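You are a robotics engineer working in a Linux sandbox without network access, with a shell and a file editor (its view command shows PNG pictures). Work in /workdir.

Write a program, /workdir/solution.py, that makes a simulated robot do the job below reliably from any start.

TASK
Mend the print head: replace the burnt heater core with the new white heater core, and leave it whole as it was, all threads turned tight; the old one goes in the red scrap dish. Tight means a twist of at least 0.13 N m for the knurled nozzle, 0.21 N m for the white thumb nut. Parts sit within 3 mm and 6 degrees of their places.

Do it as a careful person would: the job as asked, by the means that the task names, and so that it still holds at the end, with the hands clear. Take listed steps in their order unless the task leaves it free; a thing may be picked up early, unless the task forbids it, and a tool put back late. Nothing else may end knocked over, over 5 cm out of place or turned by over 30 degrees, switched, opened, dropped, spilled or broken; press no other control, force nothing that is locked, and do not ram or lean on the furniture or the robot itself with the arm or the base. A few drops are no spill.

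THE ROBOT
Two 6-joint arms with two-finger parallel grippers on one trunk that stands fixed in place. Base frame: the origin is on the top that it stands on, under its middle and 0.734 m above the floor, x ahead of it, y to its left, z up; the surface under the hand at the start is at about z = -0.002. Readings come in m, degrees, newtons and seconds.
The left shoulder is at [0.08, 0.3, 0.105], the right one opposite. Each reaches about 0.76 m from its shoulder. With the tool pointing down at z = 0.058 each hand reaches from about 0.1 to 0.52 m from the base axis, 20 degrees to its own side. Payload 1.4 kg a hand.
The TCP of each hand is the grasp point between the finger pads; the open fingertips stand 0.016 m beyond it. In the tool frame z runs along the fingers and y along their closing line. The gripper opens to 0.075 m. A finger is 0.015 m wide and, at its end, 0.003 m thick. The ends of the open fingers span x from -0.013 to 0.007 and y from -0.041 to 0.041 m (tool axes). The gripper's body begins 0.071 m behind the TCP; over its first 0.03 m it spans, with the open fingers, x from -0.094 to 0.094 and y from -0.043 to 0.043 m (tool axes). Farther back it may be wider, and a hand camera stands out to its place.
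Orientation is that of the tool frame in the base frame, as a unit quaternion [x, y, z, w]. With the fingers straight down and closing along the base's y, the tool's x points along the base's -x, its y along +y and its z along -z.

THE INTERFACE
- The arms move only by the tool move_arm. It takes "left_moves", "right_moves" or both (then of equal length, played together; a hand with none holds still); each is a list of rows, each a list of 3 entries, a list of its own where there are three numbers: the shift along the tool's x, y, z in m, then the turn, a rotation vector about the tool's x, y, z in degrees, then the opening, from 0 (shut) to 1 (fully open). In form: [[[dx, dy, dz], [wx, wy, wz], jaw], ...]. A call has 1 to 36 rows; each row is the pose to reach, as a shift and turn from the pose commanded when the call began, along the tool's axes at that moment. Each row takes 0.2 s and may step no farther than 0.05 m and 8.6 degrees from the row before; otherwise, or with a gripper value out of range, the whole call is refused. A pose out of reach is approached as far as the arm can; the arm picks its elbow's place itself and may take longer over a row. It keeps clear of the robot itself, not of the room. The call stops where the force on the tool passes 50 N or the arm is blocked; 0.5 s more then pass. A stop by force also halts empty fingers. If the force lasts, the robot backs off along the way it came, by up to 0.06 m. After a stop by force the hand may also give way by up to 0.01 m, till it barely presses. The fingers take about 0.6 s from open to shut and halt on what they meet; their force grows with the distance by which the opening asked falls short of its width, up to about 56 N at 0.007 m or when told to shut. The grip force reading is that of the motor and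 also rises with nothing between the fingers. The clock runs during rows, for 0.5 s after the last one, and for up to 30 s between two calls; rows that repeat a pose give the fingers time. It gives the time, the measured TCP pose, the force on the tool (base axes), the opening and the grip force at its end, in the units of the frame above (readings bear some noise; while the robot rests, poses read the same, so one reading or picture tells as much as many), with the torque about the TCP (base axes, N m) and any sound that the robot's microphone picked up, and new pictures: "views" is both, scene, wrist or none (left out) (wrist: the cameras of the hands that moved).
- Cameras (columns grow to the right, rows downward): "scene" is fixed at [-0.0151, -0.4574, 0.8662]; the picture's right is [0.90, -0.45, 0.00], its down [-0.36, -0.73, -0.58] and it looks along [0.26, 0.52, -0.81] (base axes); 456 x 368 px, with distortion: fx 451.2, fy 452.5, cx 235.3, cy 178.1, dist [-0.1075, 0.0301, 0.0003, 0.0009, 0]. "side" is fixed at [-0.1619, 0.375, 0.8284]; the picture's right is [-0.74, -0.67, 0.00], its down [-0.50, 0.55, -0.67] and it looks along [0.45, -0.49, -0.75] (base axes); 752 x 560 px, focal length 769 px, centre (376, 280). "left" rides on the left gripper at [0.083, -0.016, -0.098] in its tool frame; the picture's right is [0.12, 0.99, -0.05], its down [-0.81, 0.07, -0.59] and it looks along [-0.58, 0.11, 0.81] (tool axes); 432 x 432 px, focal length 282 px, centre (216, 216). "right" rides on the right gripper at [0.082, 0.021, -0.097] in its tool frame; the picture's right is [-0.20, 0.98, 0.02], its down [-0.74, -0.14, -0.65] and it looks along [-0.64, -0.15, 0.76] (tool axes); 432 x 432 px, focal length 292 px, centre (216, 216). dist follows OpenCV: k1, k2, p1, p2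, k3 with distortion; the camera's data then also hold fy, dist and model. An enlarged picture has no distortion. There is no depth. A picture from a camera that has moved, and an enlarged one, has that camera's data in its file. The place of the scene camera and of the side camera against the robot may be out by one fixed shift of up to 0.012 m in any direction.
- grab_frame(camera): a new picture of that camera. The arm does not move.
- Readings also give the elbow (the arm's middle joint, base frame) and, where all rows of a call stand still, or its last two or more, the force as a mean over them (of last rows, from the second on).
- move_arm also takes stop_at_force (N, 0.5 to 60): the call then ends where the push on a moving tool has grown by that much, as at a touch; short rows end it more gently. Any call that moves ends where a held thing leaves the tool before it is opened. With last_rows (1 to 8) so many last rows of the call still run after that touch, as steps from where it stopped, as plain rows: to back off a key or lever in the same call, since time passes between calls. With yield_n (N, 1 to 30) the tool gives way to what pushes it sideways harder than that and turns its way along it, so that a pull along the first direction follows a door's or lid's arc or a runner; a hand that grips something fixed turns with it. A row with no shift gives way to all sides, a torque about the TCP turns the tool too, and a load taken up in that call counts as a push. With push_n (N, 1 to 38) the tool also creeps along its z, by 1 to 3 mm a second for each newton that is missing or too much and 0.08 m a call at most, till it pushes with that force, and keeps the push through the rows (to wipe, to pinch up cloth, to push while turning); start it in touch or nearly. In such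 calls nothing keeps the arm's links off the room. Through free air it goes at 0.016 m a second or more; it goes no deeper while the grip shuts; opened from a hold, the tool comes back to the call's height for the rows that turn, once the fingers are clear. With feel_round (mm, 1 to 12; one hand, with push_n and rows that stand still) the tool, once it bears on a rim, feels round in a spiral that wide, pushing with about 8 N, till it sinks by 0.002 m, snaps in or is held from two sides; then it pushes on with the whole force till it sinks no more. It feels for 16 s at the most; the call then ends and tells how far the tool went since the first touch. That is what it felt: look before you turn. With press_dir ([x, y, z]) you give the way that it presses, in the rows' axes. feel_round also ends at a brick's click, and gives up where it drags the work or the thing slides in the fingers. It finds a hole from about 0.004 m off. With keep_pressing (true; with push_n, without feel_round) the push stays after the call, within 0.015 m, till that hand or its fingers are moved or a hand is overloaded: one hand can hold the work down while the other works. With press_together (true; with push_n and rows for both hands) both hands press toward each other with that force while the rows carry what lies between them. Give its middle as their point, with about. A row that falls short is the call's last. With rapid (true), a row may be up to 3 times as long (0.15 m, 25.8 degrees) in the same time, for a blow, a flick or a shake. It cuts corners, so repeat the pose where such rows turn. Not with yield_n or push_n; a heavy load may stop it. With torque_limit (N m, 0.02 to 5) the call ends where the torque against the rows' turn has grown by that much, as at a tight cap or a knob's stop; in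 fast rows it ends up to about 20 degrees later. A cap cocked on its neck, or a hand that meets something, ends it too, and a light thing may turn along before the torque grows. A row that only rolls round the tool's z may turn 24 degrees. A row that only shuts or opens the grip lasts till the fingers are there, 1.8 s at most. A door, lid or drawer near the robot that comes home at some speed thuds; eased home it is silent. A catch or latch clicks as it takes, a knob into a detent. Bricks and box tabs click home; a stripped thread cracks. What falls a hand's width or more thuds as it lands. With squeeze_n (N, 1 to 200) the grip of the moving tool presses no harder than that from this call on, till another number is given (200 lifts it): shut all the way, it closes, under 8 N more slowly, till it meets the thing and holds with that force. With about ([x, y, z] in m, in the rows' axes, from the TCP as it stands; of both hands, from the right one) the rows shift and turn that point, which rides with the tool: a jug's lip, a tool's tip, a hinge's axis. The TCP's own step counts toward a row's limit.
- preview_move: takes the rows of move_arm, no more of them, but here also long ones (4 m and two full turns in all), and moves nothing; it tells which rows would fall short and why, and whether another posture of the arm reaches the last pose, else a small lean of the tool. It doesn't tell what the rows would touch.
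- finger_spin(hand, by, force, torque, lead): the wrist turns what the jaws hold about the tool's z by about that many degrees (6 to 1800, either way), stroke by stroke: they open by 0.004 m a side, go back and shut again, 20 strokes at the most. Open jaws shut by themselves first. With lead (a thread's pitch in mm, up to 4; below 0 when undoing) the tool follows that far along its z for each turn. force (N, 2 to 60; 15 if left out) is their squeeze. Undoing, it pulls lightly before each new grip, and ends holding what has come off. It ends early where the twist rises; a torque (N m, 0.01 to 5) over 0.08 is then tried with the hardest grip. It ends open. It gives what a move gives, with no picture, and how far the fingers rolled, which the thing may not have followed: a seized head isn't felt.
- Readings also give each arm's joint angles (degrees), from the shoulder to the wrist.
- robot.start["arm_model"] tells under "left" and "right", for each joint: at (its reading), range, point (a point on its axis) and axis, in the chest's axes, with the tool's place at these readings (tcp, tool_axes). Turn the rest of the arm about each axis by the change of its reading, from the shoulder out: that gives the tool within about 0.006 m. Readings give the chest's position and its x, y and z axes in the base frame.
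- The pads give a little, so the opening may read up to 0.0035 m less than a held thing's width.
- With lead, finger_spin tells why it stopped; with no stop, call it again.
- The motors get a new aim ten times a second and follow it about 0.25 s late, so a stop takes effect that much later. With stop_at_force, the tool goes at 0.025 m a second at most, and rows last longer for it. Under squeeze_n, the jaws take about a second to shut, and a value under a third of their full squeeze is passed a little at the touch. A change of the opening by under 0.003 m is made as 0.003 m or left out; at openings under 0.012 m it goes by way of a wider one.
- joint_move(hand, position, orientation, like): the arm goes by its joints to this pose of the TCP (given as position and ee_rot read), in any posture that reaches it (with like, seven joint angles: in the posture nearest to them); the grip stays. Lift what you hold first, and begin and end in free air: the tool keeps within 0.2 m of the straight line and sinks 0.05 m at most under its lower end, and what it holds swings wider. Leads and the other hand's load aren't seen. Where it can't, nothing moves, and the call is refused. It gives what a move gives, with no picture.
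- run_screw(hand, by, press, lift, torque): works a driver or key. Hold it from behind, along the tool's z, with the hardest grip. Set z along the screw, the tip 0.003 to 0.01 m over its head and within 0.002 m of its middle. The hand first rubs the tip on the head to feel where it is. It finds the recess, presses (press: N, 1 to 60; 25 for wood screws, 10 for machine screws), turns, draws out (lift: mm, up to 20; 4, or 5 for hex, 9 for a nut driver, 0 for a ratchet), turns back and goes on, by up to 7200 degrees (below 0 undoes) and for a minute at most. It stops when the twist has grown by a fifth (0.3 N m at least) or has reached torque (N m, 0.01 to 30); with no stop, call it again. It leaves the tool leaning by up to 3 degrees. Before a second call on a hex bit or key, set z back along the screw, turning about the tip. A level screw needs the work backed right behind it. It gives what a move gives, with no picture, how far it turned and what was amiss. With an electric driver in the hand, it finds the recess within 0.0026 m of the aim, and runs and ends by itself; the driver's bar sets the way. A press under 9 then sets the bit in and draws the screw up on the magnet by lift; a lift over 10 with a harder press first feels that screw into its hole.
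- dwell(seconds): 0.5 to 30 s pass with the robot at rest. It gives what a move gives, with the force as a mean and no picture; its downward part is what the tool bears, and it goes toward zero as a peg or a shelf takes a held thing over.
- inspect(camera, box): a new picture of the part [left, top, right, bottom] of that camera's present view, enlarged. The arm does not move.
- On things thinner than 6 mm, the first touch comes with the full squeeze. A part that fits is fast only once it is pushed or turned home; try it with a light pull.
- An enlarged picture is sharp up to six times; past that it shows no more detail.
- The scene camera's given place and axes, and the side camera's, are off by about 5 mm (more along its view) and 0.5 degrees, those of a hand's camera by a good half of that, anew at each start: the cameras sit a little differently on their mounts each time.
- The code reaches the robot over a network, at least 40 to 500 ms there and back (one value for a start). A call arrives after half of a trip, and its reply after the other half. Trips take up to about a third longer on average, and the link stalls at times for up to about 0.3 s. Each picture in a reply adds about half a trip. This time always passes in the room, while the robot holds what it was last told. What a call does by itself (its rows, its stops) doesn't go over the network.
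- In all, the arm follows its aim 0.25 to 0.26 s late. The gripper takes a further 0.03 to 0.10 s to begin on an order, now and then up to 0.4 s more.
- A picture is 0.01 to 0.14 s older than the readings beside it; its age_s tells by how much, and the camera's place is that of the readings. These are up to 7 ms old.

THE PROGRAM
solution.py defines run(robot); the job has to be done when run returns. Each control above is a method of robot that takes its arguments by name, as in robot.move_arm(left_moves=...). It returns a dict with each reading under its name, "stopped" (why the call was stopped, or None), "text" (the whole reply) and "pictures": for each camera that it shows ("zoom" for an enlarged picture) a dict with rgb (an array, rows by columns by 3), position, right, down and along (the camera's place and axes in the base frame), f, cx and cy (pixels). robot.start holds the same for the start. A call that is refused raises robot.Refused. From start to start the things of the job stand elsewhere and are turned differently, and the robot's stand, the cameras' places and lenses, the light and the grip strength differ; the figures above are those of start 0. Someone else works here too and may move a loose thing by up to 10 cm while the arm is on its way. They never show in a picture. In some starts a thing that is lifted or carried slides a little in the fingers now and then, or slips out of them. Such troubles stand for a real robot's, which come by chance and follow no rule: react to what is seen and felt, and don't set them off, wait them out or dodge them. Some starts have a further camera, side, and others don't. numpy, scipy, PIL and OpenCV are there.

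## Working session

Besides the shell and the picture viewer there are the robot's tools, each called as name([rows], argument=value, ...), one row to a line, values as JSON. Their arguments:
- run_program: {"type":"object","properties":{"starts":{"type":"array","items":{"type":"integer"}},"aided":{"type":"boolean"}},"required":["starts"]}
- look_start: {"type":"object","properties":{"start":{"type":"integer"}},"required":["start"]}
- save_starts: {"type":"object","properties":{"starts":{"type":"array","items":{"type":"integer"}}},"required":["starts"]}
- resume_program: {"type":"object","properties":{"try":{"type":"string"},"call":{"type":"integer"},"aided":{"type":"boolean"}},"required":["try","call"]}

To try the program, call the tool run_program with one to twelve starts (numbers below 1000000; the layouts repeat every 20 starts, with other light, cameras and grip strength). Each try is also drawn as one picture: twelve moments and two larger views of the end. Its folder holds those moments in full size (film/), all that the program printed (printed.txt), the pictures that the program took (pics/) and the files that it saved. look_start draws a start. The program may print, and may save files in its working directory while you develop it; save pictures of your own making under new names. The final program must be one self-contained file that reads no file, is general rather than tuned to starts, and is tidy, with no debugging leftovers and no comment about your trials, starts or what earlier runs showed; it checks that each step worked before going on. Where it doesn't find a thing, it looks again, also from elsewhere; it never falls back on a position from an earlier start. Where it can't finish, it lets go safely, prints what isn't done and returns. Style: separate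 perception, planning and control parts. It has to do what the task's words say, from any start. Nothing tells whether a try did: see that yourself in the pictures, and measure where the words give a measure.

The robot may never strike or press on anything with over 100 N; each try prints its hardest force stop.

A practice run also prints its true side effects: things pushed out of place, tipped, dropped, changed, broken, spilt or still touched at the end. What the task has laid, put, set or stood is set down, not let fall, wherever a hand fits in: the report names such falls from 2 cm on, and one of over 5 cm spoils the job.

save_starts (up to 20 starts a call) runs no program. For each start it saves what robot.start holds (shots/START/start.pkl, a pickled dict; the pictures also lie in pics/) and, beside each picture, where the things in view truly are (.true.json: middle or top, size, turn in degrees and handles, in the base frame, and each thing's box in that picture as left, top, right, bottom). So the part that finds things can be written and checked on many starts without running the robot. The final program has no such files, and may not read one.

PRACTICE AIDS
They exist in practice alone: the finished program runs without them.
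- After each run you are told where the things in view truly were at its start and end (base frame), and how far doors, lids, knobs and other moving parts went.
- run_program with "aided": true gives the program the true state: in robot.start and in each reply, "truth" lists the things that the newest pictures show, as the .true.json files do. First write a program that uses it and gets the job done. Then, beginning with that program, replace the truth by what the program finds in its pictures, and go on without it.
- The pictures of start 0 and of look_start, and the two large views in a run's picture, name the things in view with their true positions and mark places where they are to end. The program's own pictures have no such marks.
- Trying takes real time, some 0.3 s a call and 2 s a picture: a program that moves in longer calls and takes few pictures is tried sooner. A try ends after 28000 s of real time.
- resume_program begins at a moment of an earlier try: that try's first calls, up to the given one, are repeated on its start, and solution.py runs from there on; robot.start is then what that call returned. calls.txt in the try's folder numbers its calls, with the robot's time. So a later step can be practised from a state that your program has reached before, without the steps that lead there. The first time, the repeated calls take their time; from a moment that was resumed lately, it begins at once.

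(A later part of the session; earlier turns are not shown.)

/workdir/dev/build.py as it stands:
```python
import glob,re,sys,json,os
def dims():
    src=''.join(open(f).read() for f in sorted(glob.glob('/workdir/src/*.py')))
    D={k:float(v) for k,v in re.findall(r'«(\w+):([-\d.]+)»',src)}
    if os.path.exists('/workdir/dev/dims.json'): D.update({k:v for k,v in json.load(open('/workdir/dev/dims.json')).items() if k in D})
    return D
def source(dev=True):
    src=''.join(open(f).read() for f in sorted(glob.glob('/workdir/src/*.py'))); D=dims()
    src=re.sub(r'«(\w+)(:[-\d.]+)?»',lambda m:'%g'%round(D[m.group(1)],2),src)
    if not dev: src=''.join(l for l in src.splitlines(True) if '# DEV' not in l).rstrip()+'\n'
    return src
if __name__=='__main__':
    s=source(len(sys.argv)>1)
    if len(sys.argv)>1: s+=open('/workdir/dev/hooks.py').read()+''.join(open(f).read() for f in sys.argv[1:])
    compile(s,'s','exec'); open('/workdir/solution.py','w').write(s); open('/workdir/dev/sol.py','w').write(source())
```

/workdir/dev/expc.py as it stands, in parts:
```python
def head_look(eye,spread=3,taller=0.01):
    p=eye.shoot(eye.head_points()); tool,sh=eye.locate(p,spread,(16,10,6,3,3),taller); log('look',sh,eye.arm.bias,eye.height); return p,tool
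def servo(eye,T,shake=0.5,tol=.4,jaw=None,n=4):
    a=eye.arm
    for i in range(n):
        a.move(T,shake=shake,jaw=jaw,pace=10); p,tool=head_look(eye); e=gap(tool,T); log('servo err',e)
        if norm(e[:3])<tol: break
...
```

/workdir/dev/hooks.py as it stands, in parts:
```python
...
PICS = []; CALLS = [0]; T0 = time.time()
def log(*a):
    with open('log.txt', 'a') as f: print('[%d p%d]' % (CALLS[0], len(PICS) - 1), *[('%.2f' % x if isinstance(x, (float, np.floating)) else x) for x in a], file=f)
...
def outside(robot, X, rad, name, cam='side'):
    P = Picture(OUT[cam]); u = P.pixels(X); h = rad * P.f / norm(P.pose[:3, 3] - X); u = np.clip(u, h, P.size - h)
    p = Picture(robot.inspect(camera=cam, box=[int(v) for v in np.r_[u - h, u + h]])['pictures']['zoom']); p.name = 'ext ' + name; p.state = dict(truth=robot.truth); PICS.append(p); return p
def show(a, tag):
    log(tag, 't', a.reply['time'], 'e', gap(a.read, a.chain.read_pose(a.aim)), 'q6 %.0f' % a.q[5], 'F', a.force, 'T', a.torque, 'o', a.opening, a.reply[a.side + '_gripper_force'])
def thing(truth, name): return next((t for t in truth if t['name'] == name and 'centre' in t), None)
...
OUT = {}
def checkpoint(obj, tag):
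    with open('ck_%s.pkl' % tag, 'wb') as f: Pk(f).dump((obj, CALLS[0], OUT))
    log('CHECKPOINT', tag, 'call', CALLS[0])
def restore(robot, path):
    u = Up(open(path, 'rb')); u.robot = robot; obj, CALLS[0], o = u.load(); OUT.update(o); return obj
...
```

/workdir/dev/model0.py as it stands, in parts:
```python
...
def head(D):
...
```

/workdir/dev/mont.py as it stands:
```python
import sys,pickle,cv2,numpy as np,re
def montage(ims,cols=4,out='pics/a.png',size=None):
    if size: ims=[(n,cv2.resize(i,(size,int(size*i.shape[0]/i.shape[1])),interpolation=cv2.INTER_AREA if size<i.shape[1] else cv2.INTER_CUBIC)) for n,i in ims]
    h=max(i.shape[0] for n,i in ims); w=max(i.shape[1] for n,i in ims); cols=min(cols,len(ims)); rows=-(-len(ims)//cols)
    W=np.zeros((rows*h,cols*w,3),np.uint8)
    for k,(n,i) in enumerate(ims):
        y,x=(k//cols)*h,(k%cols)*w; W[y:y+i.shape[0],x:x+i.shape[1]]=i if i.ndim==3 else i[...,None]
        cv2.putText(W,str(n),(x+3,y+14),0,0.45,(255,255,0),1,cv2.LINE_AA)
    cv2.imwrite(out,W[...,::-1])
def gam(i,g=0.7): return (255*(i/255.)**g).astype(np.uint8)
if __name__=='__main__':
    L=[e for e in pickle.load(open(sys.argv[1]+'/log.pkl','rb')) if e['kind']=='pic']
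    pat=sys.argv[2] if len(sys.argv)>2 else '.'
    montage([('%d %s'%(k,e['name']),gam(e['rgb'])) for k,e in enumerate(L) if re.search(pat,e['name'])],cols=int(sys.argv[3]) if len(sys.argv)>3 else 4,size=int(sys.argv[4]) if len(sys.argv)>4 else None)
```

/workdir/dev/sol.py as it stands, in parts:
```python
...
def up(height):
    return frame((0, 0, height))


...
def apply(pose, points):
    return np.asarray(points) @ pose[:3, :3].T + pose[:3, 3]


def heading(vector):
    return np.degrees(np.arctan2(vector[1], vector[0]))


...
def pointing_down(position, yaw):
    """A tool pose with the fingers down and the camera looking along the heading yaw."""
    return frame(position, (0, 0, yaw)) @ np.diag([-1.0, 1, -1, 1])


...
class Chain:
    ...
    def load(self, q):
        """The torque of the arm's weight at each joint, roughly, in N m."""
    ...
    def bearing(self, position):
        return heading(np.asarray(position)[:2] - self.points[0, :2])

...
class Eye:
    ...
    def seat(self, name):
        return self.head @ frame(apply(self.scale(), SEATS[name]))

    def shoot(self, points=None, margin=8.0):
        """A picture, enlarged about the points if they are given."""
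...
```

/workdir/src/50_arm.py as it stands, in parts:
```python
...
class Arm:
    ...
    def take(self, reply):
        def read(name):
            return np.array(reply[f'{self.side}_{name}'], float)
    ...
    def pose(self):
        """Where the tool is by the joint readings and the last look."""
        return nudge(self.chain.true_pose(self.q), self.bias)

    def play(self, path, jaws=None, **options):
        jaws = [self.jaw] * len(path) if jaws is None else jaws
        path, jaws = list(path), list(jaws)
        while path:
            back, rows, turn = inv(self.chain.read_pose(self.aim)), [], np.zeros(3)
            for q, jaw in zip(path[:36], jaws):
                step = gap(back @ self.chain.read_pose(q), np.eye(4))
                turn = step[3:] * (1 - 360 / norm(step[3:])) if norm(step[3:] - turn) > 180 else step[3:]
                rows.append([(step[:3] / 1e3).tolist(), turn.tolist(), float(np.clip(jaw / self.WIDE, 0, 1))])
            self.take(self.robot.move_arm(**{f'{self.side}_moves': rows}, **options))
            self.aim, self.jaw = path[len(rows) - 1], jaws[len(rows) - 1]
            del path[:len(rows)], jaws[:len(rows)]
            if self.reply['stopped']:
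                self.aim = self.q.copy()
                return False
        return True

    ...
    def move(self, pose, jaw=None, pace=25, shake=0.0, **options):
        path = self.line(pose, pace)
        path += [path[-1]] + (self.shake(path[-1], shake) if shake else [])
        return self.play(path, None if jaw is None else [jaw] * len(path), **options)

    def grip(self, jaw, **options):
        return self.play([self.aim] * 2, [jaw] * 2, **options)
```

View /workdir/pics/a.png

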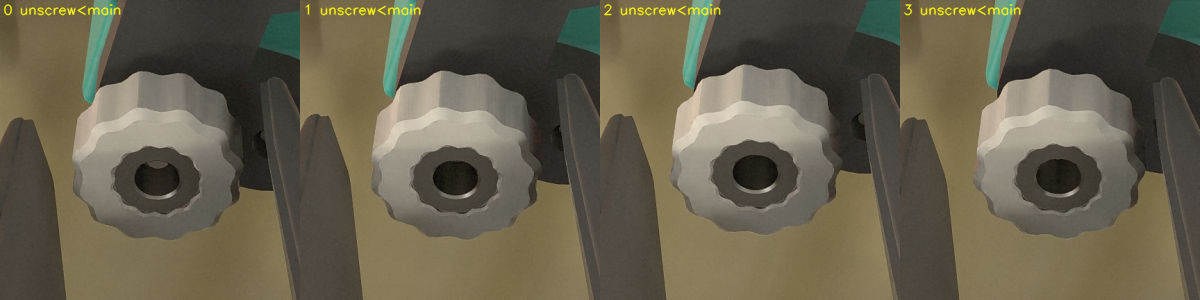

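View /workdir/start0/pics/000_side.png

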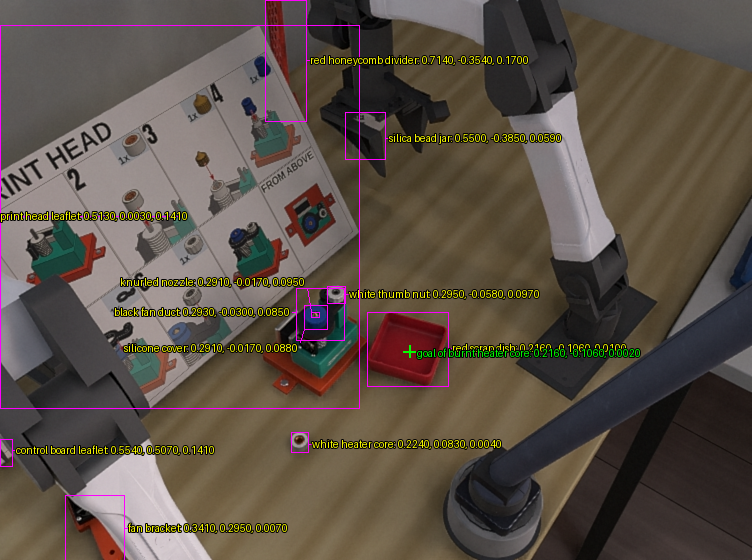

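View /workdir/runs/009_start0/film.png

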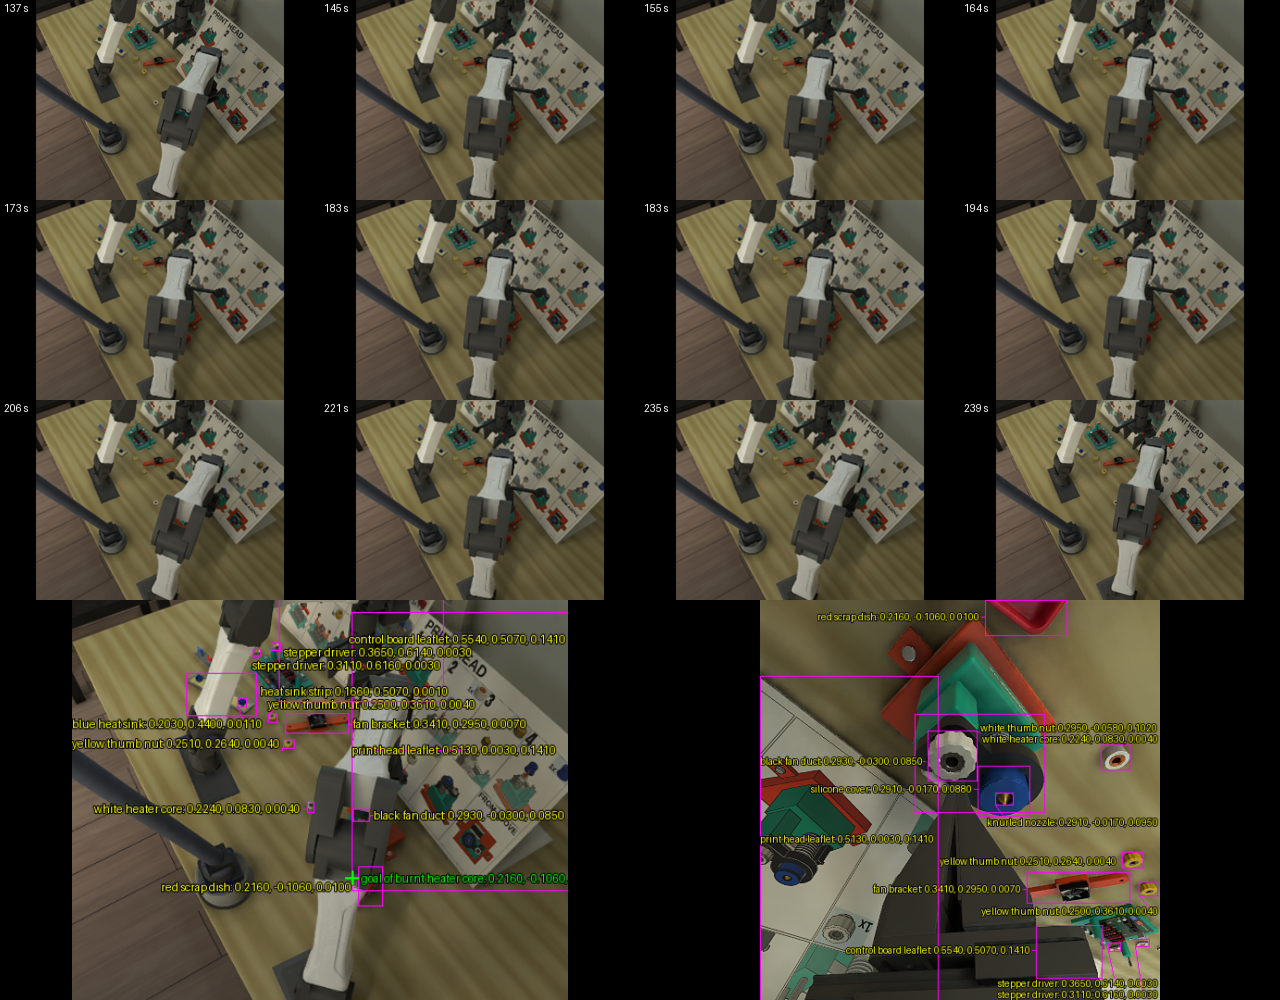

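```bash
cd /workdir && tail -12 runs/009_start0/calls.txt | cut -c1-400; cat runs/009_start0/log.txt | cut -c1-200 | head -30
```

```text
91 206.8 s inspect
92 211.5 s move_arm
93 212.7 s move_arm
94 216.1 s move_arm
95 220.8 s move_arm
96 222.0 s move_arm
97 225.2 s move_arm
98 229.8 s move_arm
99 231.1 s move_arm
100 234.5 s move_arm
101 235.0 s inspect
102 238.6 s move_arm
[68 p-1] turned t 144.80 e [ 0.56  0.07  0.35 -0.02 -0.11 -0.53] q6 -99 F [-0.8 -0.3  1.9] T [ 0.36 -0.19 -0.04] o 21.50 33.50
[69 p-1]    pull 0.40 [-0.5 -2.1 -5.1]
[71 p0]     65.00 [0.092, 0.105]
[72 p0] turned t 154.80 e [-0.04  0.48 -0.62 -0.11  0.03 -0.53] q6 -99 F [1.1 1.9 0.9] T [ 0.25 -0.01 -0.06] o 21.50 17.20
[73 p0]    pull 0.40 [-0.8 -0.3 -2.8]
[75 p0] turned t 163.90 e [ 0.27  0.39  0.01 -0.07  0.24 -0.16] q6 -99 F [ 0.   0.4 -0.8] T [ 0.05 -0.01 -0.04] o 21.50 16.30
[76 p0]    pull -0.10 [-2.5 -4.9 -7.6]
[78 p0] turned t 173.40 e [ 0.28  0.6  -0.05 -0.14 -0.09 -0.42] q6 -99 F [ 0.2  0.4 -0.7] T [ 0.16  0.04 -0.08] o 21.50 16.80
[79 p0]    pull 0.30 [ 1.2  0.2 -4.3]
[81 p1]     -27.00 [0.093, 0.106]
[82 p1] turned t 183.50 e [ 1.49 -0.49  0.18 -0.05 -0.22 -0.53] q6 -99 F [1.7 4.4 2.8] T [-0.17  0.22 -0.07] o 21.50 16.10
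[83 p1]    pull 0.00 [-1.6 -3.6 -5.3]
[85 p1] turned t 192.70 e [ 0.59  0.02 -0.09  0.11 -0.02 -0.52] q6 -99 F [0.7 2.4 0.7] T [-0.03 -0.05 -0.08] o 21.50 16.90
[86 p1]    pull 0.00 [-3.1 -1.7 -4.9]
[88 p1] turned t 201.80 e [-0.1   0.63 -0.46  0.16  0.2  -0.4 ] q6 -99 F [2.3 4.3 1.9] T [ 0.04  0.04 -0.04] o 21.50 16.40
[89 p1]    pull 0.20 [-0.5 -1.8 -4. ]
[91 p2]     -119.00 [0.094, 0.107]
[92 p2] turned t 211.50 e [ 0.41  0.14 -0.22 -0.03 -0.12 -0.19] q6 -99 F [-0.3 -0.6 -0.2] T [ 0.31 -0.07 -0.04] o 21.50 16.60
[93 p2]    pull 0.20 [ 1.6  0.4 -2.1]
[95 p2] turned t 220.80 e [ 0.92  0.15 -0.39  0.05  0.22 -0.41] q6 -99 F [0.9 2.2 2. ] T [ 0.    0.06 -0.08] o 21.50 16.80
[96 p2]    pull 1.60 [-1.  -1.3 -2.2]
[98 p2] turned t 229.80 e [ 0.42  0.16 -0.86  0.24  0.05 -0.18] q6 -99 F [3.8 3.6 2.2] T [ 0.01 -0.01 -0.02] o 21.50 16.80
[99 p2]    pull 3.80 [-2.1 -3.6 -2.2]
[101 p3]     149.00 [0.095, 0.108]
[102 p3] REPLY move_arm stopped in row 10 (right hand): the held thing left the tool; the commanded pose is now the measured one ['stopped in row 10 (right hand): the held thing left the tool; the com
[102 p3] turned t 238.60 e [ 0.  0.  0. -0.  0. -0.] q6 -16 F [-1.1  0.7 -0.7] T [ 0.03  0.03 -0.08] o 4.80 1.10
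[103 p3] Traceback (most recent call last):
  File "solution.py", line 643, in run
    try: main(robot)
         ~~~~^^^^^^^
```

```bash
cd /workdir && for d in runs/005_start*; do echo $d; ls -l --time-style=full-iso $d | awk '{print $7,$9}' | tr '\n' ' '; echo; tail -1 $d/calls.txt; done
cat > dev/exp3.py <<'EOF'
def main(robot):
    eye=restore(robot,'/workdir/runs/007_start0/ck_end.pkl'); a=eye.arm
    log(robot.start['text'])
    a.take(robot.start); a.aim=a.q.copy(); a.goal=a.pose(); a.jaw=a.opening
    N=eye.seat('nut')[:3,3]; log('tool rel nut',a.pose()[:3,3]-N,a.q)
    OUT.update({c:robot.grab_frame(camera=c)['pictures'][c] for c in ('side','scene')})
    outside(robot,N,50,'off'); head_look(eye,5); log('tool rel nut',a.pose()[:3,3]-N)
EOF
python3 dev/build.py dev/expc.py dev/exp3.py
```

```text
runs/005_start0
  00:00:00.000000000 calls.txt 10:10:17.145357348 film 00:00:00.000000000 film.png 10:10:09.437356980 log.pkl 10:08:23.377812259 pics 10:10:09.420650435 printed.txt 10:07:26.539158893 solution.py 
112 218.3 s move_arm
runs/005_start16
  00:00:00.000000000 calls.txt 10:10:17.345357358 film 00:00:00.000000000 film.png 10:10:09.769356996 log.pkl 10:08:23.857514764 pics 10:10:09.757785287 printed.txt 10:07:29.425481414 solution.py 
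112 220.1 s move_arm
runs/005_start8
  00:00:00.000000000 calls.txt 10:09:56.261356350 film 00:00:00.000000000 film.png 10:09:49.181356012 log.pkl 10:08:16.095374837 pics 10:09:49.165409322 printed.txt 10:07:29.632734613 solution.py 
112 185.1 s move_arm
```

resume_program(try="009_start0", call=102, aided=true)

```text
start 0: the program ran to its end; ended at 242 s after 4 calls; force stops 0; side effects: ph nut is still touched; picture: runs/010_start0/film.png
truly, at the start (base frame, m): white heater core middle [0.224, 0.083, 0.004], turned 162.0 degrees; black fan duct middle [0.293, -0.03, 0.085], turned -84.0 degrees; knurled nozzle middle [0.291, -0.017, 0.095], turned -168.0 degrees; silicone cover middle [0.291, -0.017, 0.088], turned -84.0 degrees; white thumb nut middle [0.295, -0.058, 0.097], turned 180.0 degrees; red scrap dish top [0.216, -0.106, 0.002], turned 23.0 degrees; fan bracket middle [0.341, 0.295, 0.007], turned -15.0 degrees; yellow thumb nut middle [0.251, 0.264, 0.004], turned -116.0 degrees; yellow thumb nut middle [0.25, 0.361, 0.004], turned -100.0 degrees; control board leaflet middle [0.554, 0.507, 0.141], turned -84.0 degrees; blue heat sink middle [0.203, 0.44, 0.011], turned -63.0 degrees; red scrap dish middle [0.216, -0.106, 0.01], turned 23.0 degrees; print head leaflet middle [0.513, 0.003, 0.141], turned -87.0 degrees; heat sink strip middle [0.166, 0.507, 0.001], turned -63.0 degrees; stepper driver middle [0.365, 0.614, 0.003], turned -84.0 degrees; stepper driver middle [0.311, 0.616, 0.003], turned -119.0 degrees
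truly, at the end (base frame, m): white heater core middle [0.224, 0.083, 0.004], turned 162.0 degrees; black fan duct middle [0.293, -0.03, 0.085], turned -84.0 degrees; knurled nozzle middle [0.291, -0.017, 0.095], turned -168.0 degrees; silicone cover middle [0.291, -0.017, 0.088], turned -84.0 degrees; white thumb nut middle [0.295, -0.058, 0.102], turned 151.0 degrees; red scrap dish top [0.216, -0.106, 0.002], turned 23.0 degrees; fan bracket middle [0.341, 0.295, 0.007], turned -15.0 degrees; red scrap dish middle [0.216, -0.106, 0.01], turned 23.0 degrees; yellow thumb nut middle [0.251, 0.264, 0.004], turned -116.0 degrees; yellow thumb nut middle [0.25, 0.361, 0.004], turned -100.0 degrees; print head leaflet middle [0.513, 0.003, 0.141], turned -87.0 degrees; control board leaflet middle [0.554, 0.507, 0.141], turned -84.0 degrees; blue heat sink middle [0.203, 0.44, 0.011], turned -63.0 degrees; heat sink strip middle [0.166, 0.507, 0.001], turned -63.0 degrees; stepper driver middle [0.365, 0.614, 0.003], turned -84.0 degrees; stepper driver middle [0.311, 0.616, 0.003], turned -119.0 degrees
```

```bash
cd /workdir && cat runs/010_start0/log.txt | cut -c1-200; python3 dev/mont.py runs/010_start0 . 2 550
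```

```text
[66 p-1] time: 238.6
left_position: [0.3983, 0.2967, 0.1055]
left_ee_rot: [0.001, 1.0, -0.002, -0.01]
left_wrist_force: [0.0, 0.5, -0.3]
left_torque: [-0.02, -0.01, -0.01]
left_opening: 0.0751
left_gripper_force: 0.1
left_joint angles: [0.4, 25.7, 0.0, 77.6, 77.7, 89.8, 0.3]
left_elbow: [0.195, 0.2989, 0.343]
right_position: [0.3004, -0.0273, 0.1182]
right_ee_rot: [-0.545, 0.835, 0.019, 0.064]
right_wrist_force: [-0.7, 0.2, -0.2]
right_torque: [0.04, 0.01, -0.09]
right_opening: 0.0048
right_gripper_force: 0.7
right_joint angles: [50.5, 22.5, 0.0, 78.3, 71.5, 90.1, -15.8]
right_elbow: [0.137, -0.206, 0.3489]
right joints allow a turn about the tool's z of: [140.0, -100.0]
chest position: [0.0, 0.0002, 0.1051]
chest axes: [[1.0, 0.0, 0.0], [0.0, 1.0, 0.0], [0.0, 0.0, 1.0]]
stopped in row 10 (right hand): the held thing left the tool; the commanded pose is now the measured one
[66 p-1] tool rel nut [ 7.08 13.71 24.93] [ 50.53  22.6   78.19  71.55  90.12 -15.74]
[70 p1] look 0.88 [ 1.69  2.81  0.32  0.81 -0.36  0.1 ] 0.99
[70 p1] tool rel nut [ 8.28 15.58 24.28]
[70 p1] real s 87.90 cpu 0.74
```

View /workdir/pics/a.png

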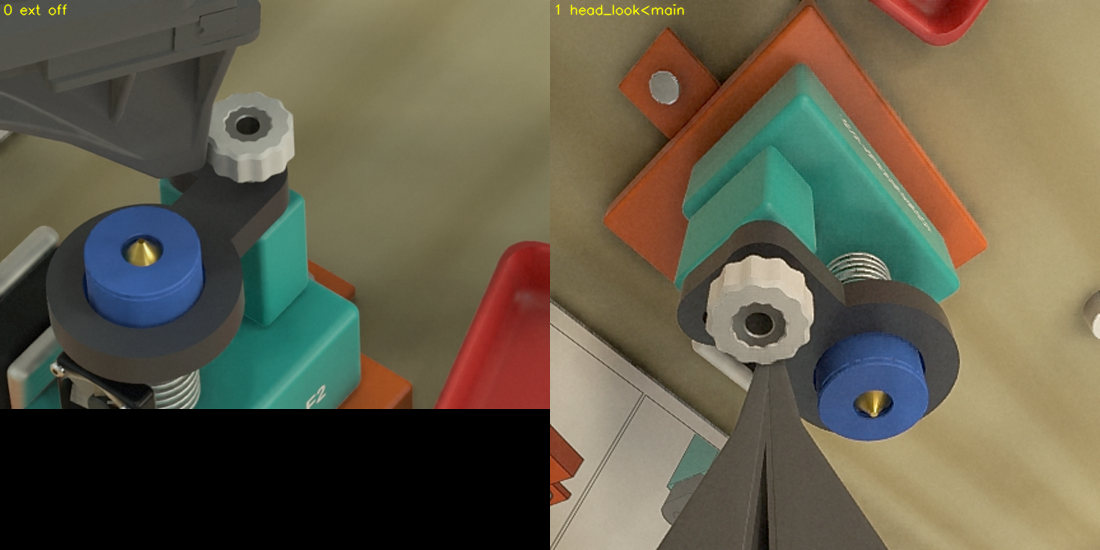

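```bash
cd /workdir && python3 - <<'EOF'
import json,glob,numpy as np
for d in sorted(glob.glob('shots/*'),key=lambda s:int(s.split('/')[1])):
    T={}
    for f in glob.glob(d+'/pics/*.true.json'):
        for t in json.load(open(f))['things']:
            if 'centre' in t: T[t['name']]=t
    g=lambda n,k:T[n][k] if n in T else None
    c=g('silicone cover','centre')
    r=[round(float(np.hypot(c[0]-.08,c[1]-s)),3) for s in (.3,-.3)] if c else None
    print(d,r,'core',g('white heater core','size'),g('white heater core','tilt'),'cover',g('silicone cover','size'),g('silicone cover','foot_top_z'),'duct',g('black fan duct','size'),'nut',g('white thumb nut','size'),'noz',g('knurled nozzle','size'))
EOF
python3 - <<'EOF'
import re
s=open('/workdir/src/50_arm.py').read()
s=s.replace("""                self.aim = self.q.copy()
                return False""","""                self.aim, self.goal = self.q.copy(), self.pose()
                return False""")
open('/workdir/src/50_arm.py','w').write(s)
EOF
cat > dev/exp3.py <<'EOF'
def tr(robot,n):
    t=thing(robot.truth,n); log('   TRUTH',n,t and (t['centre'],t['yaw'],t['tilt'],t['foot_top_z'],t['size']))
def views(eye,tag,ys=(-70,0,70)):
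    a=eye.arm; mid=apply(eye.head,(15,0,138)); az=a.chain.bearing(mid)
    for y in ys:
        a.move(pointing_down(mid,az+y),jaw=75); head_look(eye,4); PICS[-1].name=tag
        eye.shoot(apply(eye.head,[(0,0,88),(40,8,88)]),14).name=tag+' zoom'
    outside(a.robot,apply(eye.head,(15,0,85)),45,tag)
def park(eye,xy,h,tname,floor=0):
    a=eye.arm; z0=eye.head[2,3]+floor; yaw=heading(-a.goal[:3,0]); P=a.goal[:3,3]
    a.move(pointing_down((P[0],P[1],150),yaw),pace=4); show(a,'lifted'); eye.shoot(apply(a.pose(),(0,0,14)),36); tr(a.robot,tname); outside(a.robot,a.pose()[:3,3]-[0,0,30],45,'lifted')
    yaw=a.chain.bearing(xy); a.move(pointing_down((*xy,150),yaw)); a.move(pointing_down((*xy,z0+h+8),yaw)); show(a,'over')
    for d in (6,4,2,0,-2,-4):
        a.move(pointing_down((*xy,z0+h+d),yaw)); show(a,'down %d'%d); log(a.pose()[2,3]-z0-h)
    a.grip(a.opening+14); a.move(pointing_down((*xy,z0+h+25),yaw),pace=6); eye.shoot(np.r_[xy,z0+8],30); tr(a.robot,tname); a.move(pointing_down((*xy,150),yaw))
def take(eye,G,yaw,jaw,sq=20):
    a=eye.arm; a.move(pointing_down((G[0],G[1],150),yaw),jaw=jaw); servo(eye,pointing_down(G+[0,0,20],yaw),n=1); servo(eye,pointing_down(G,yaw),n=2)
    a.grip(0,squeeze_n=sq); show(a,'grip')
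    for d in (2,4,7,10,15,20): a.move(pointing_down(G+[0,0,d],yaw),pace=2); show(a,'lift %d'%d)
def main(robot):
    eye=restore(robot,'/workdir/runs/007_start0/ck_end.pkl'); a=eye.arm; CALLS[0]=102
    a.take(robot.start); a.aim=a.q.copy(); a.goal=a.pose(); a.jaw=a.opening
    N=eye.seat('nut')[:3,3]; az=a.chain.bearing(N)
    a.move(up(25)@a.goal,pace=5)
    take(eye,N+[0,0,25],az,36); del eye.seated['nut']; park(eye,(250,-230),20.5,'white thumb nut'); views(eye,'nonut',(0,))
    D=eye.seat('duct')[:3,3]; yaw=heading(-eye.head[:3,0])
    take(eye,D+[0,0,17],yaw,60); del eye.seated['duct']; park(eye,(300,-300),17,'black fan duct'); views(eye,'noduct'); checkpoint(eye,'noduct')
    C=eye.seat('cover')[:3,3]
    take(eye,C+[0,0,16+10],az,42); del eye.seated['cover']; park(eye,(250,-370),26,'silicone cover'); views(eye,'nocover'); tr(robot,'burnt heater core'); tr(robot,'knurled nozzle'); checkpoint(eye,'nocover')
EOF
python3 dev/build.py dev/expc.py dev/exp3.py
```

```text
shots/0 [0.381, 0.353] core [0.02, 0.02, 0.012] 0 cover [0.033, 0.033, 0.025] [0.075, 0.1] duct [0.073, 0.048, 0.01] nut [0.022, 0.022, 0.013] noz [0.016, 0.016, 0.016]
shots/1 [0.387, 0.269] core [0.019, 0.019, 0.011] 0 cover [0.03, 0.03, 0.024] [0.067, 0.091] duct [0.068, 0.045, 0.009] nut [0.021, 0.021, 0.012] noz None
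shots/2 [0.438, 0.266] core [0.019, 0.019, 0.013] 0 cover [0.031, 0.031, 0.027] [0.072, 0.099] duct [0.069, 0.046, 0.01] nut [0.021, 0.021, 0.014] noz None
shots/3 [0.379, 0.346] core None None cover [0.03, 0.03, 0.024] [0.068, 0.092] duct [0.067, 0.044, 0.009] nut [0.02, 0.02, 0.012] noz None
shots/4 [0.303, 0.548] core [0.021, 0.021, 0.011] 0 cover [0.033, 0.033, 0.024] [0.07, 0.095] duct [0.074, 0.049, 0.01] nut [0.023, 0.023, 0.012] noz [0.016, 0.016, 0.015]
shots/5 [0.403, 0.282] core [0.018, 0.018, 0.011] 0 cover [0.029, 0.029, 0.023] [0.063, 0.086] duct [0.065, 0.043, 0.009] nut [0.02, 0.02, 0.012] noz None
shots/6 [0.354, 0.318] core [0.018, 0.018, 0.011] 0 cover [0.029, 0.029, 0.023] [0.066, 0.09] duct [0.066, 0.044, 0.009] nut [0.02, 0.02, 0.012] noz None
shots/7 [0.268, 0.468] core [0.018, 0.018, 0.011] 0 cover [0.028, 0.028, 0.023] [0.066, 0.088] duct [0.064, 0.042, 0.009] nut [0.019, 0.019, 0.011] noz None
shots/8 [0.404, 0.257] core [0.018, 0.018, 0.012] 0 cover [0.029, 0.029, 0.026] [0.076, 0.102] duct [0.066, 0.043, 0.01] nut [0.02, 0.02, 0.013] noz None
shots/9 [0.381, 0.531] core [0.02, 0.02, 0.012] 0 cover [0.031, 0.031, 0.026] [0.069, 0.095] duct [0.07, 0.046, 0.01] nut [0.021, 0.021, 0.013] noz [0.015, 0.015, 0.016]
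shots/10 [0.328, 0.734] core [0.018, 0.018, 0.011] 0 cover [0.029, 0.029, 0.023] [0.068, 0.091] duct [0.066, 0.043, 0.009] nut [0.02, 0.02, 0.012] noz [0.014, 0.014, 0.015]
shots/11 [0.425, 0.282] core [0.019, 0.019, 0.011] 0 cover [0.03, 0.03, 0.024] [0.073, 0.097] duct [0.069, 0.045, 0.01] nut [0.021, 0.021, 0.012] noz None
shots/12 [0.408, 0.257] core [0.018, 0.018, 0.011] 0 cover [0.028, 0.028, 0.023] [0.063, 0.086] duct [0.064, 0.042, 0.009] nut [0.019, 0.019, 0.011] noz None
shots/13 [0.446, 0.542] core [0.019, 0.019, 0.012] 0 cover [0.031, 0.031, 0.025] [0.067, 0.091] duct [0.07, 0.046, 0.01] nut [0.021, 0.021, 0.013] noz [0.015, 0.015, 0.016]
shots/14 [0.43, 0.302] core [0.019, 0.019, 0.013] 0 cover [0.031, 0.031, 0.027] [0.082, 0.109] duct [0.069, 0.046, 0.011] nut [0.021, 0.021, 0.014] noz None
shots/15 [0.461, 0.235] core [0.018, 0.018, 0.011] 0 cover [0.029, 0.029, 0.023] [0.07, 0.093] duct [0.066, 0.043, 0.009] nut [0.02, 0.02, 0.012] noz [0.014, 0.014, 0.015]
shots/16 [0.328, 0.573] core [0.02, 0.02, 0.013] 0 cover [0.032, 0.032, 0.028] [0.083, 0.11] duct [0.072, 0.048, 0.011] nut [0.022, 0.022, 0.014] noz [0.016, 0.016, 0.017]
shots/17 [0.358, 0.373] core [0.02, 0.02, 0.013] 0 cover [0.031, 0.031, 0.027] [0.078, 0.105] duct [0.071, 0.047, 0.011] nut [0.022, 0.022, 0.014] noz None
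shots/18 [0.405, 0.263] core [0.019, 0.019, 0.011] 0 cover [0.03, 0.03, 0.024] [0.069, 0.093] duct [0.067, 0.044, 0.009] nut [0.02, 0.02, 0.012] noz None
shots/19 [0.322, 0.553] core [0.021, 0.021, 0.014] 0 cover [0.034, 0.034, 0.029] [0.088, 0.118] duct [0.076, 0.05, 0.011] nut [0.023, 0.023, 0.015] noz None
shots/20 [0.381, 0.353] core [0.02, 0.02, 0.012] 0 cover [0.033, 0.033, 0.025] [0.075, 0.1] duct [0.073, 0.048, 0.01] nut [0.022, 0.022, 0.013] noz [0.016, 0.016, 0.016]
shots/21 [0.387, 0.269] core [0.019, 0.019, 0.011] 0 cover [0.03, 0.03, 0.024] [0.067, 0.091] duct [0.068, 0.045, 0.009] nut [0.021, 0.021, 0.012] noz None
shots/23 [0.379, 0.346] core [0.018, 0.018, 0.011] 0 cover [0.03, 0.03, 0.024] [0.068, 0.092] duct [0.067, 0.044, 0.009] nut [0.02, 0.02, 0.012] noz None
shots/33 [0.241, 0.52] core [0.021, 0.021, 0.013] 0 cover [0.033, 0.033, 0.028] [0.076, 0.103] duct [0.074, 0.049, 0.011] nut [0.023, 0.023, 0.014] noz [0.016, 0.016, 0.017]
shots/40 [0.381, 0.353] core [0.02, 0.02, 0.012] 0 cover [0.033, 0.033, 0.025] [0.075, 0.1] duct [0.073, 0.048, 0.01] nut [0.022, 0.022, 0.013] noz [0.016, 0.016, 0.016]
shots/53 [0.241, 0.52] core [0.021, 0.021, 0.013] 0 cover [0.033, 0.033, 0.028] [0.076, 0.103] duct [0.074, 0.049, 0.011] nut [0.023, 0.023, 0.014] noz [0.016, 0.016, 0.017]
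```

resume_program(try="009_start0", call=102, aided=true)

```text
start 0: the program ran to its end; ended at 427 s after 110 calls; force stops 0; side effects: none; picture: runs/011_start0/film.png
truly, at the start (base frame, m): white heater core middle [0.224, 0.083, 0.004], turned 162.0 degrees; black fan duct middle [0.293, -0.03, 0.085], turned -84.0 degrees; knurled nozzle middle [0.291, -0.017, 0.095], turned -168.0 degrees; silicone cover middle [0.291, -0.017, 0.088], turned -84.0 degrees; white thumb nut middle [0.295, -0.058, 0.097], turned 180.0 degrees; red scrap dish top [0.216, -0.106, 0.002], turned 23.0 degrees; fan bracket middle [0.341, 0.295, 0.007], turned -15.0 degrees; yellow thumb nut middle [0.251, 0.264, 0.004], turned -116.0 degrees; yellow thumb nut middle [0.25, 0.361, 0.004], turned -100.0 degrees; control board leaflet middle [0.554, 0.507, 0.141], turned -84.0 degrees; blue heat sink middle [0.203, 0.44, 0.011], turned -63.0 degrees; red scrap dish middle [0.216, -0.106, 0.01], turned 23.0 degrees; print head leaflet middle [0.513, 0.003, 0.141], turned -87.0 degrees; heat sink strip middle [0.166, 0.507, 0.001], turned -63.0 degrees; stepper driver middle [0.365, 0.614, 0.003], turned -84.0 degrees; stepper driver middle [0.311, 0.616, 0.003], turned -119.0 degrees
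truly, at the end (base frame, m): white heater core middle [0.224, 0.083, 0.004], turned 162.0 degrees; black fan duct middle [0.305, -0.302, 0.003], turned -178.0 degrees; knurled nozzle middle [0.291, -0.017, 0.095], turned -168.0 degrees; silicone cover middle [0.271, -0.374, 0.011], turned -152.0 degrees; white thumb nut middle [0.265, -0.232, 0.004], turned 122.0 degrees; burnt heater core middle [0.291, -0.017, 0.081], turned -84.0 degrees; red scrap dish top [0.216, -0.106, 0.002], turned 23.0 degrees; fan bracket middle [0.341, 0.295, 0.007], turned -15.0 degrees; red scrap dish middle [0.216, -0.106, 0.01], turned 23.0 degrees; yellow thumb nut middle [0.251, 0.264, 0.004], turned -116.0 degrees; yellow thumb nut middle [0.25, 0.361, 0.004], turned -100.0 degrees; print head leaflet middle [0.513, 0.003, 0.141], turned -87.0 degrees; control board leaflet middle [0.554, 0.507, 0.141], turned -84.0 degrees; blue heat sink middle [0.203, 0.44, 0.011], turned -63.0 degrees; heat sink strip middle [0.166, 0.507, 0.001], turned -63.0 degrees; stepper driver middle [0.365, 0.614, 0.003], turned -84.0 degrees
```

```bash
cd /workdir && cat runs/011_start0/log.txt | cut -c1-170; python3 dev/mont.py runs/011_start0 'park|ext|zoom' 5 300
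```

```text
[106 p0] look 0.89 [-0.14  0.47  0.07  0.08 -0.17  0.18] 0.99
[106 p0] servo err [-1.37 -0.48 -1.29 -0.03  0.15  0.25]
[108 p1] look 0.88 [ 0.52  0.54  0.41  0.09 -0.27  0.06] 0.99
[108 p1] servo err [ 0.72  0.77  0.06  0.12  0.   -0.03]
[110 p2] look 0.87 [ 0.58  0.6   0.46  0.06 -0.14  0.05] 0.99
[110 p2] servo err [-0.04 -0.17 -0.55 -0.05  0.18  0.02]
[111 p2] grip t 257.40 e [ 0.01 -0.02 -0.62 -0.14  0.01  0.13] q6 -2 F [-0.64 -0.8  -0.19] T [ 0.11  0.21 -0.03] o 21.10 16.70
[112 p2] lift 2 t 258.70 e [ 0.   -0.04 -2.5  -0.22  0.24  0.13] q6 -2 F [-0.5 -1.8 -0.9] T [ 0.02  0.08 -0.01] o 21.10 16.60
[113 p2] lift 4 t 260.10 e [ 0.14  0.1  -3.6  -0.02  0.08  0.03] q6 -2 F [-0.4  1.  -0.8] T [ 0.02 -0.03 -0.03] o 21.10 16.50
[114 p2] lift 7 t 261.70 e [ 0.1  -0.53 -2.49 -0.06  0.18  0.03] q6 -2 F [-0.8 -1.6 -0.2] T [ 0.03 -0.01  0.  ] o 21.10 16.70
[115 p2] lift 10 t 263.30 e [-0.04 -0.07 -2.69 -0.02  0.08  0.13] q6 -2 F [-0.2 -1.6 -0.2] T [ 0.01 -0.04  0.03] o 21.10 16.60
[116 p2] lift 15 t 265.00 e [-0.24 -0.46 -2.57 -0.06  0.18  0.13] q6 -2 F [-0.1  0.  -1. ] T [-0.04 -0.02 -0.03] o 21.10 16.30
[117 p2] lift 20 t 266.80 e [ 0.15 -0.25 -1.85  0.04 -0.03  0.02] q6 -2 F [-1.5 -0.4  0.4] T [ 0.    0.01 -0.02] o 21.10 16.20
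[118 p2] lifted t 269.00 e [-0.29 -1.14 -0.48  0.2  -0.09  0.13] q6 -2 F [-0.4 -1.1 -1.4] T [ 0.   -0.01  0.02] o 21.10 16.50
[119 p3]    TRUTH white thumb nut ([0.294, -0.059, 0.139], 149.0, 0, [0.133, 0.146], [0.022, 0.022, 0.013])
[122 p4] over t 275.30 e [ 0.01  1.12  1.32  0.23 -0.3   0.07] q6 -2 F [0.8 0.9 1.3] T [-0.02  0.   -0.01] o 21.10 16.40
[123 p4] down 6 t 276.70 e [-0.32  0.3   1.05  0.21 -0.19  0.07] q6 -2 F [-0.5  0.1  0.6] T [-0.01  0.03 -0.03] o 21.10 16.20
[123 p4] 6.97
[124 p4] down 4 t 278.00 e [-0.16  0.29  1.47  0.21 -0.2   0.07] q6 -2 F [-0.6  0.   0.7] T [-0.02  0.   -0.01] o 21.10 16.40
[124 p4] 5.39
[125 p4] down 2 t 279.40 e [ 0.41  0.38  1.6   0.21 -0.2   0.07] q6 -2 F [ 0.  -0.6  1. ] T [-0.04  0.06 -0.01] o 21.10 16.70
[125 p4] 3.51
[126 p4] down 0 t 280.80 e [ 0.28  0.07  1.83  0.22 -0.2   0.07] q6 -2 F [-0.1 -0.2 -0.4] T [0.01 0.06 0.01] o 21.10 16.30
[126 p4] 1.73
[127 p4] down -2 t 282.10 e [ 0.75  0.56  1.16  0.22 -0.21  0.07] q6 -2 F [-0.3  0.4 -0.8] T [-0.05  0.05  0.  ] o 21.10 16.50
[127 p4] -0.93
[128 p4] down -4 t 283.50 e [-0.39  0.44  0.79  0.2  -0.1   0.07] q6 -2 F [-1.2 -0.4 -0.8] T [ 0.01 -0.01 -0.01] o 21.10 16.40
[128 p4] -3.26
[131 p5]    TRUTH white thumb nut ([0.265, -0.232, 0.004], 122.0, 0, [-0.002, 0.011], [0.022, 0.022, 0.013])
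[134 p6] look 0.97 [ 0.9  -0.64  0.25  0.01 -0.17 -0.12] 0.99
[139 p9] look 0.86 [ 0.86  0.13  0.4  -0.08 -0.09 -0.11] 0.99
[139 p9] servo err [ 0.28  0.39  0.47  0.03  0.   -0.08]
[141 p10] look 0.85 [ 1.29  0.61  0.15 -0.13 -0.1   0.03] 0.99
[141 p10] servo err [-0.23 -0.13 -0.71  0.12  0.18  0.12]
[143 p11] look 0.84 [ 1.48  0.41  0.21 -0.04 -0.07 -0.02] 0.99
[143 p11] servo err [-0.33 -0.64 -0.36  0.06  0.03  0.17]
[144 p11] grip t 312.80 e [-0.81  0.98  0.89  0.12  0.01  0.13] q6 -40 F [-0.92 -1.44 -0.32] T [-0.03 -0.03  0.07] o 45.90 16.30
[145 p11] lift 2 t 314.20 e [-0.57 -0.38 -1.04 -0.04  0.1   0.09] q6 -40 F [-0.1 -0.4 -0.5] T [ 0.01 -0.03  0.01] o 45.90 16.70
[146 p11] lift 4 t 315.50 e [-0.65 -0.83 -2.34 -0.12  0.17  0.09] q6 -40 F [-0.9 -0.2 -0.1] T [-0.02  0.02 -0.01] o 45.90 16.10
[147 p11] lift 7 t 317.00 e [-0.   -0.66 -0.94  0.05  0.02  0.09] q6 -40 F [-0.5 -0.5 -0.7] T [ 0.01 -0.02  0.02] o 45.90 16.20
[148 p11] lift 10 t 318.60 e [-0.26  0.01 -1.04  0.14 -0.05  0.09] q6 -40 F [-0.5 -1.  -1.4] T [0.02 0.01 0.04] o 45.90 16.40
[149 p11] lift 15 t 320.30 e [ 0.22 -0.17 -1.03  0.14 -0.05  0.09] q6 -40 F [ 0.  -0.5 -0.6] T [ 0.03 -0.01 -0.01] o 45.90 16.60
[150 p11] lift 20 t 322.10 e [ 0.8  -0.04  0.59  0.23 -0.13  0.01] q6 -40 F [0.9 3.6 1.3] T [-0.03  0.02  0.  ] o 45.90 16.50
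[151 p11] lifted t 325.10 e [ 0.81 -0.35 -0.88  0.01  0.12 -0.02] q6 -40 F [3.4 5.3 3.2] T [-0.01  0.02 -0.05] o 45.90 16.60
[152 p12]    TRUTH black fan duct ([0.292, -0.031, 0.139], -84.0, 1, [0.133, 0.144], [0.073, 0.048, 0.01])
[155 p13] over t 332.80 e [ 1.5   0.13  1.77 -0.16 -0.52  0.23] q6 -2 F [0.9 0.7 1. ] T [ 0.   -0.01  0.  ] o 45.90 17.00
[156 p13] down 6 t 334.20 e [ 0.96  0.23  0.69 -0.17 -0.4   0.23] q6 -2 F [-0.6 -0.4  1.2] T [ 0.   -0.01  0.01] o 45.90 16.90
[156 p13] 6.55
[157 p13] down 4 t 335.60 e [ 0.53  0.03  1.12 -0.17 -0.41  0.23] q6 -2 F [0.8 0.  0.8] T [-0.02  0.03  0.02] o 45.90 17.00
[157 p13] 4.98
[158 p13] down 2 t 337.00 e [ 1.4   0.13  1.35 -0.17 -0.41  0.23] q6 -2 F [-0.9 -0.4  0.5] T [ 0.    0.03 -0.01] o 45.90 16.70
[158 p13] 3.19
[159 p13] down 0 t 338.40 e [ 0.77 -0.07  1.57 -0.16 -0.42  0.12] q6 -2 F [-0.8  0.   1. ] T [-0.01  0.01  0.01] o 45.90 16.60
[159 p13] 1.42
[160 p13] down -2 t 339.70 e [ 0.43 -0.07  1.   -0.16 -0.31  0.12] q6 -2 F [-1.3 -0.2  0.2] T [-0.04 -0.01 -0.01] o 45.90 16.90
[160 p13] -1.11
[161 p13] down -4 t 341.10 e [ 1.1   0.13  1.03 -0.16 -0.42  0.12] q6 -2 F [-0.6 -0.3  0.8] T [0.01 0.03 0.01] o 45.90 17.30
[161 p13] -3.12
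[164 p14]    TRUTH black fan duct ([0.305, -0.302, 0.003], -178.0, 0, [-0.002, 0.008], [0.073, 0.048, 0.01])
[167 p15] look 0.96 [ 0.47 -0.07  0.5  -0.14 -0.16 -0.12] 0.99
[170 p17] look 0.98 [ 0.75 -0.59  0.4   0.05 -0.23 -0.11] 0.99
[173 p19] look 0.91 [ 0.61 -0.93 -0.19  0.1   0.17 -0.1 ] 0.99
[175 p21] CHECKPOINT noduct call 175
[178 p22] look 0.97 [ 0.3   0.46 -0.01 -0.03 -0.29  0.21] 0.99
[178 p22] servo err [-1.22  0.67  1.25 -0.14 -0.46  0.3 ]
[180 p23] look 0.97 [ 0.66  0.63  0.17 -0.04 -0.27  0.05] 0.99
[180 p23] servo err [ 0.01  0.11 -0.07  0.04  0.02  0.01]
[181 p23] grip t 376.90 e [-0.34 -0.24  0.37  0.24 -0.15  0.02] q6 3 F [-0.24 -0.55 -0.32] T [ 0.09  0.02 -0.05] o 26.60 16.20
[182 p23] lift 2 t 378.30 e [-0.45  0.16 -1.56  0.08 -0.08  0.01] q6 3 F [-0.6 -1.  -1.7] T [ 0.11 -0.01  0.01] o 26.60 16.70
[183 p23] lift 4 t 379.70 e [-0.32 -0.1  -3.56 -0.17  0.18  0.01] q6 3 F [-1.6 -1.5 -4.4] T [ 0.19 -0.07  0.02] o 26.60 16.80
[184 p23] lift 7 t 381.30 e [-0.86 -0.63 -6.25 -0.21  0.29 -0.04] q6 3 F [-2.2 -2.8 -5.7] T [0.04 0.   0.01] o 26.60 16.20
[185 p23] lift 10 t 382.90 e [-1.01 -0.56 -9.14 -0.57  0.5  -0.04] q6 3 F [-2.  -3.4 -7.2] T [ 0.2  -0.12  0.02] o 26.60 16.40
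[186 p23] lift 15 t 384.60 e [ -0.82  -0.54 -14.03  -1.17   0.98  -0.04] q6 3 F [-2.1 -2.4 -9.4] T [ 0.21 -0.2   0.04] o 26.60 16.40
[187 p23] lift 20 t 386.40 e [ -0.03  -0.82 -19.    -1.72   1.35  -0.05] q6 2 F [ -5.3  -7.6 -12.3] T [ 0.23 -0.16  0.  ] o 27.00 17.20
[188 p23] REPLY move_arm None ['heard: pop']
[188 p23] lifted t 389.10 e [-0.07 -0.35 -0.88 -0.07  0.16 -0.06] q6 3 F [ 0.8  1.7 -0.4] T [ 0.01 -0.01 -0.02] o 26.60 16.50
[189 p24]    TRUTH silicone cover ([0.291, -0.017, 0.137], -84.0, 6, [0.122, 0.152], [0.033, 0.033, 0.025])
[192 p25] over t 396.80 e [ 0.78 -1.68  1.38  0.01 -0.33  0.04] q6 -2 F [-0.3  0.  -0.2] T [-0.04  0.02  0.02] o 26.60 16.30
[193 p25] down 6 t 398.20 e [-0.06 -1.46  0.81  0.04 -0.11  0.04] q6 -2 F [ 0.1 -0.8  1.4] T [0.03 0.03 0.  ] o 26.60 16.10
[193 p25] 6.77
[194 p25] down 4 t 399.50 e [-0.39 -1.65  0.63  0.06 -0.   -0.07] q6 -2 F [-3.8  1.4 -0.2] T [0.01 0.   0.  ] o 26.60 16.60
[194 p25] 4.63
[195 p25] down 2 t 400.90 e [ 0.27 -1.64  1.16  0.02 -0.23  0.04] q6 -2 F [-0.4 -1.2  1.3] T [0.02 0.08 0.06] o 26.60 16.20
[195 p25] 3.08
[196 p25] down 0 t 402.20 e [-0.06 -1.73  1.49  0.02 -0.23  0.04] q6 -2 F [-0.7  0.1  0.6] T [-0.03  0.03  0.02] o 26.60 16.90
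[196 p25] 1.40
[197 p25] down -2 t 403.60 e [ 0.6  -1.91  1.41  0.02 -0.24  0.04] q6 -2 F [ 0.5 -0.4  1.3] T [-0.01 -0.03  0.02] o 26.60 16.40
[197 p25] -0.68
[198 p25] down -4 t 405.00 e [ 0.67 -1.9   3.34  0.02 -0.24  0.04] q6 -2 F [-0.8  0.2  2.4] T [0.   0.03 0.03] o 26.60 16.50
[198 p25] -0.77
[201 p26]    TRUTH silicone cover ([0.271, -0.374, 0.011], -152.0, 0, [-0.002, 0.023], [0.033, 0.033, 0.025])
[204 p27] look 0.93 [ 0.52 -0.67  0.59 -0.22 -0.05 -0.23] 0.99
[207 p29] look 0.94 [ 0.61 -0.76  0.02  0.13 -0.19 -0.19] 0.99
[210 p31] look 0.88 [ 0.48 -0.55 -0.38  0.19  0.1  -0.21] 0.99
[212 p33]    TRUTH burnt heater core ([0.291, -0.017, 0.081], -84.0, 0, [0.075, 0.087], [0.02, 0.02, 0.012])
[212 p33]    TRUTH knurled nozzle ([0.291, -0.017, 0.095], -168.0, 0, [0.088, 0.103], [0.016, 0.016, 0.016])
[212 p33] CHECKPOINT nocover call 212
[212 p33] real s 169.03 cpu 3.45
```

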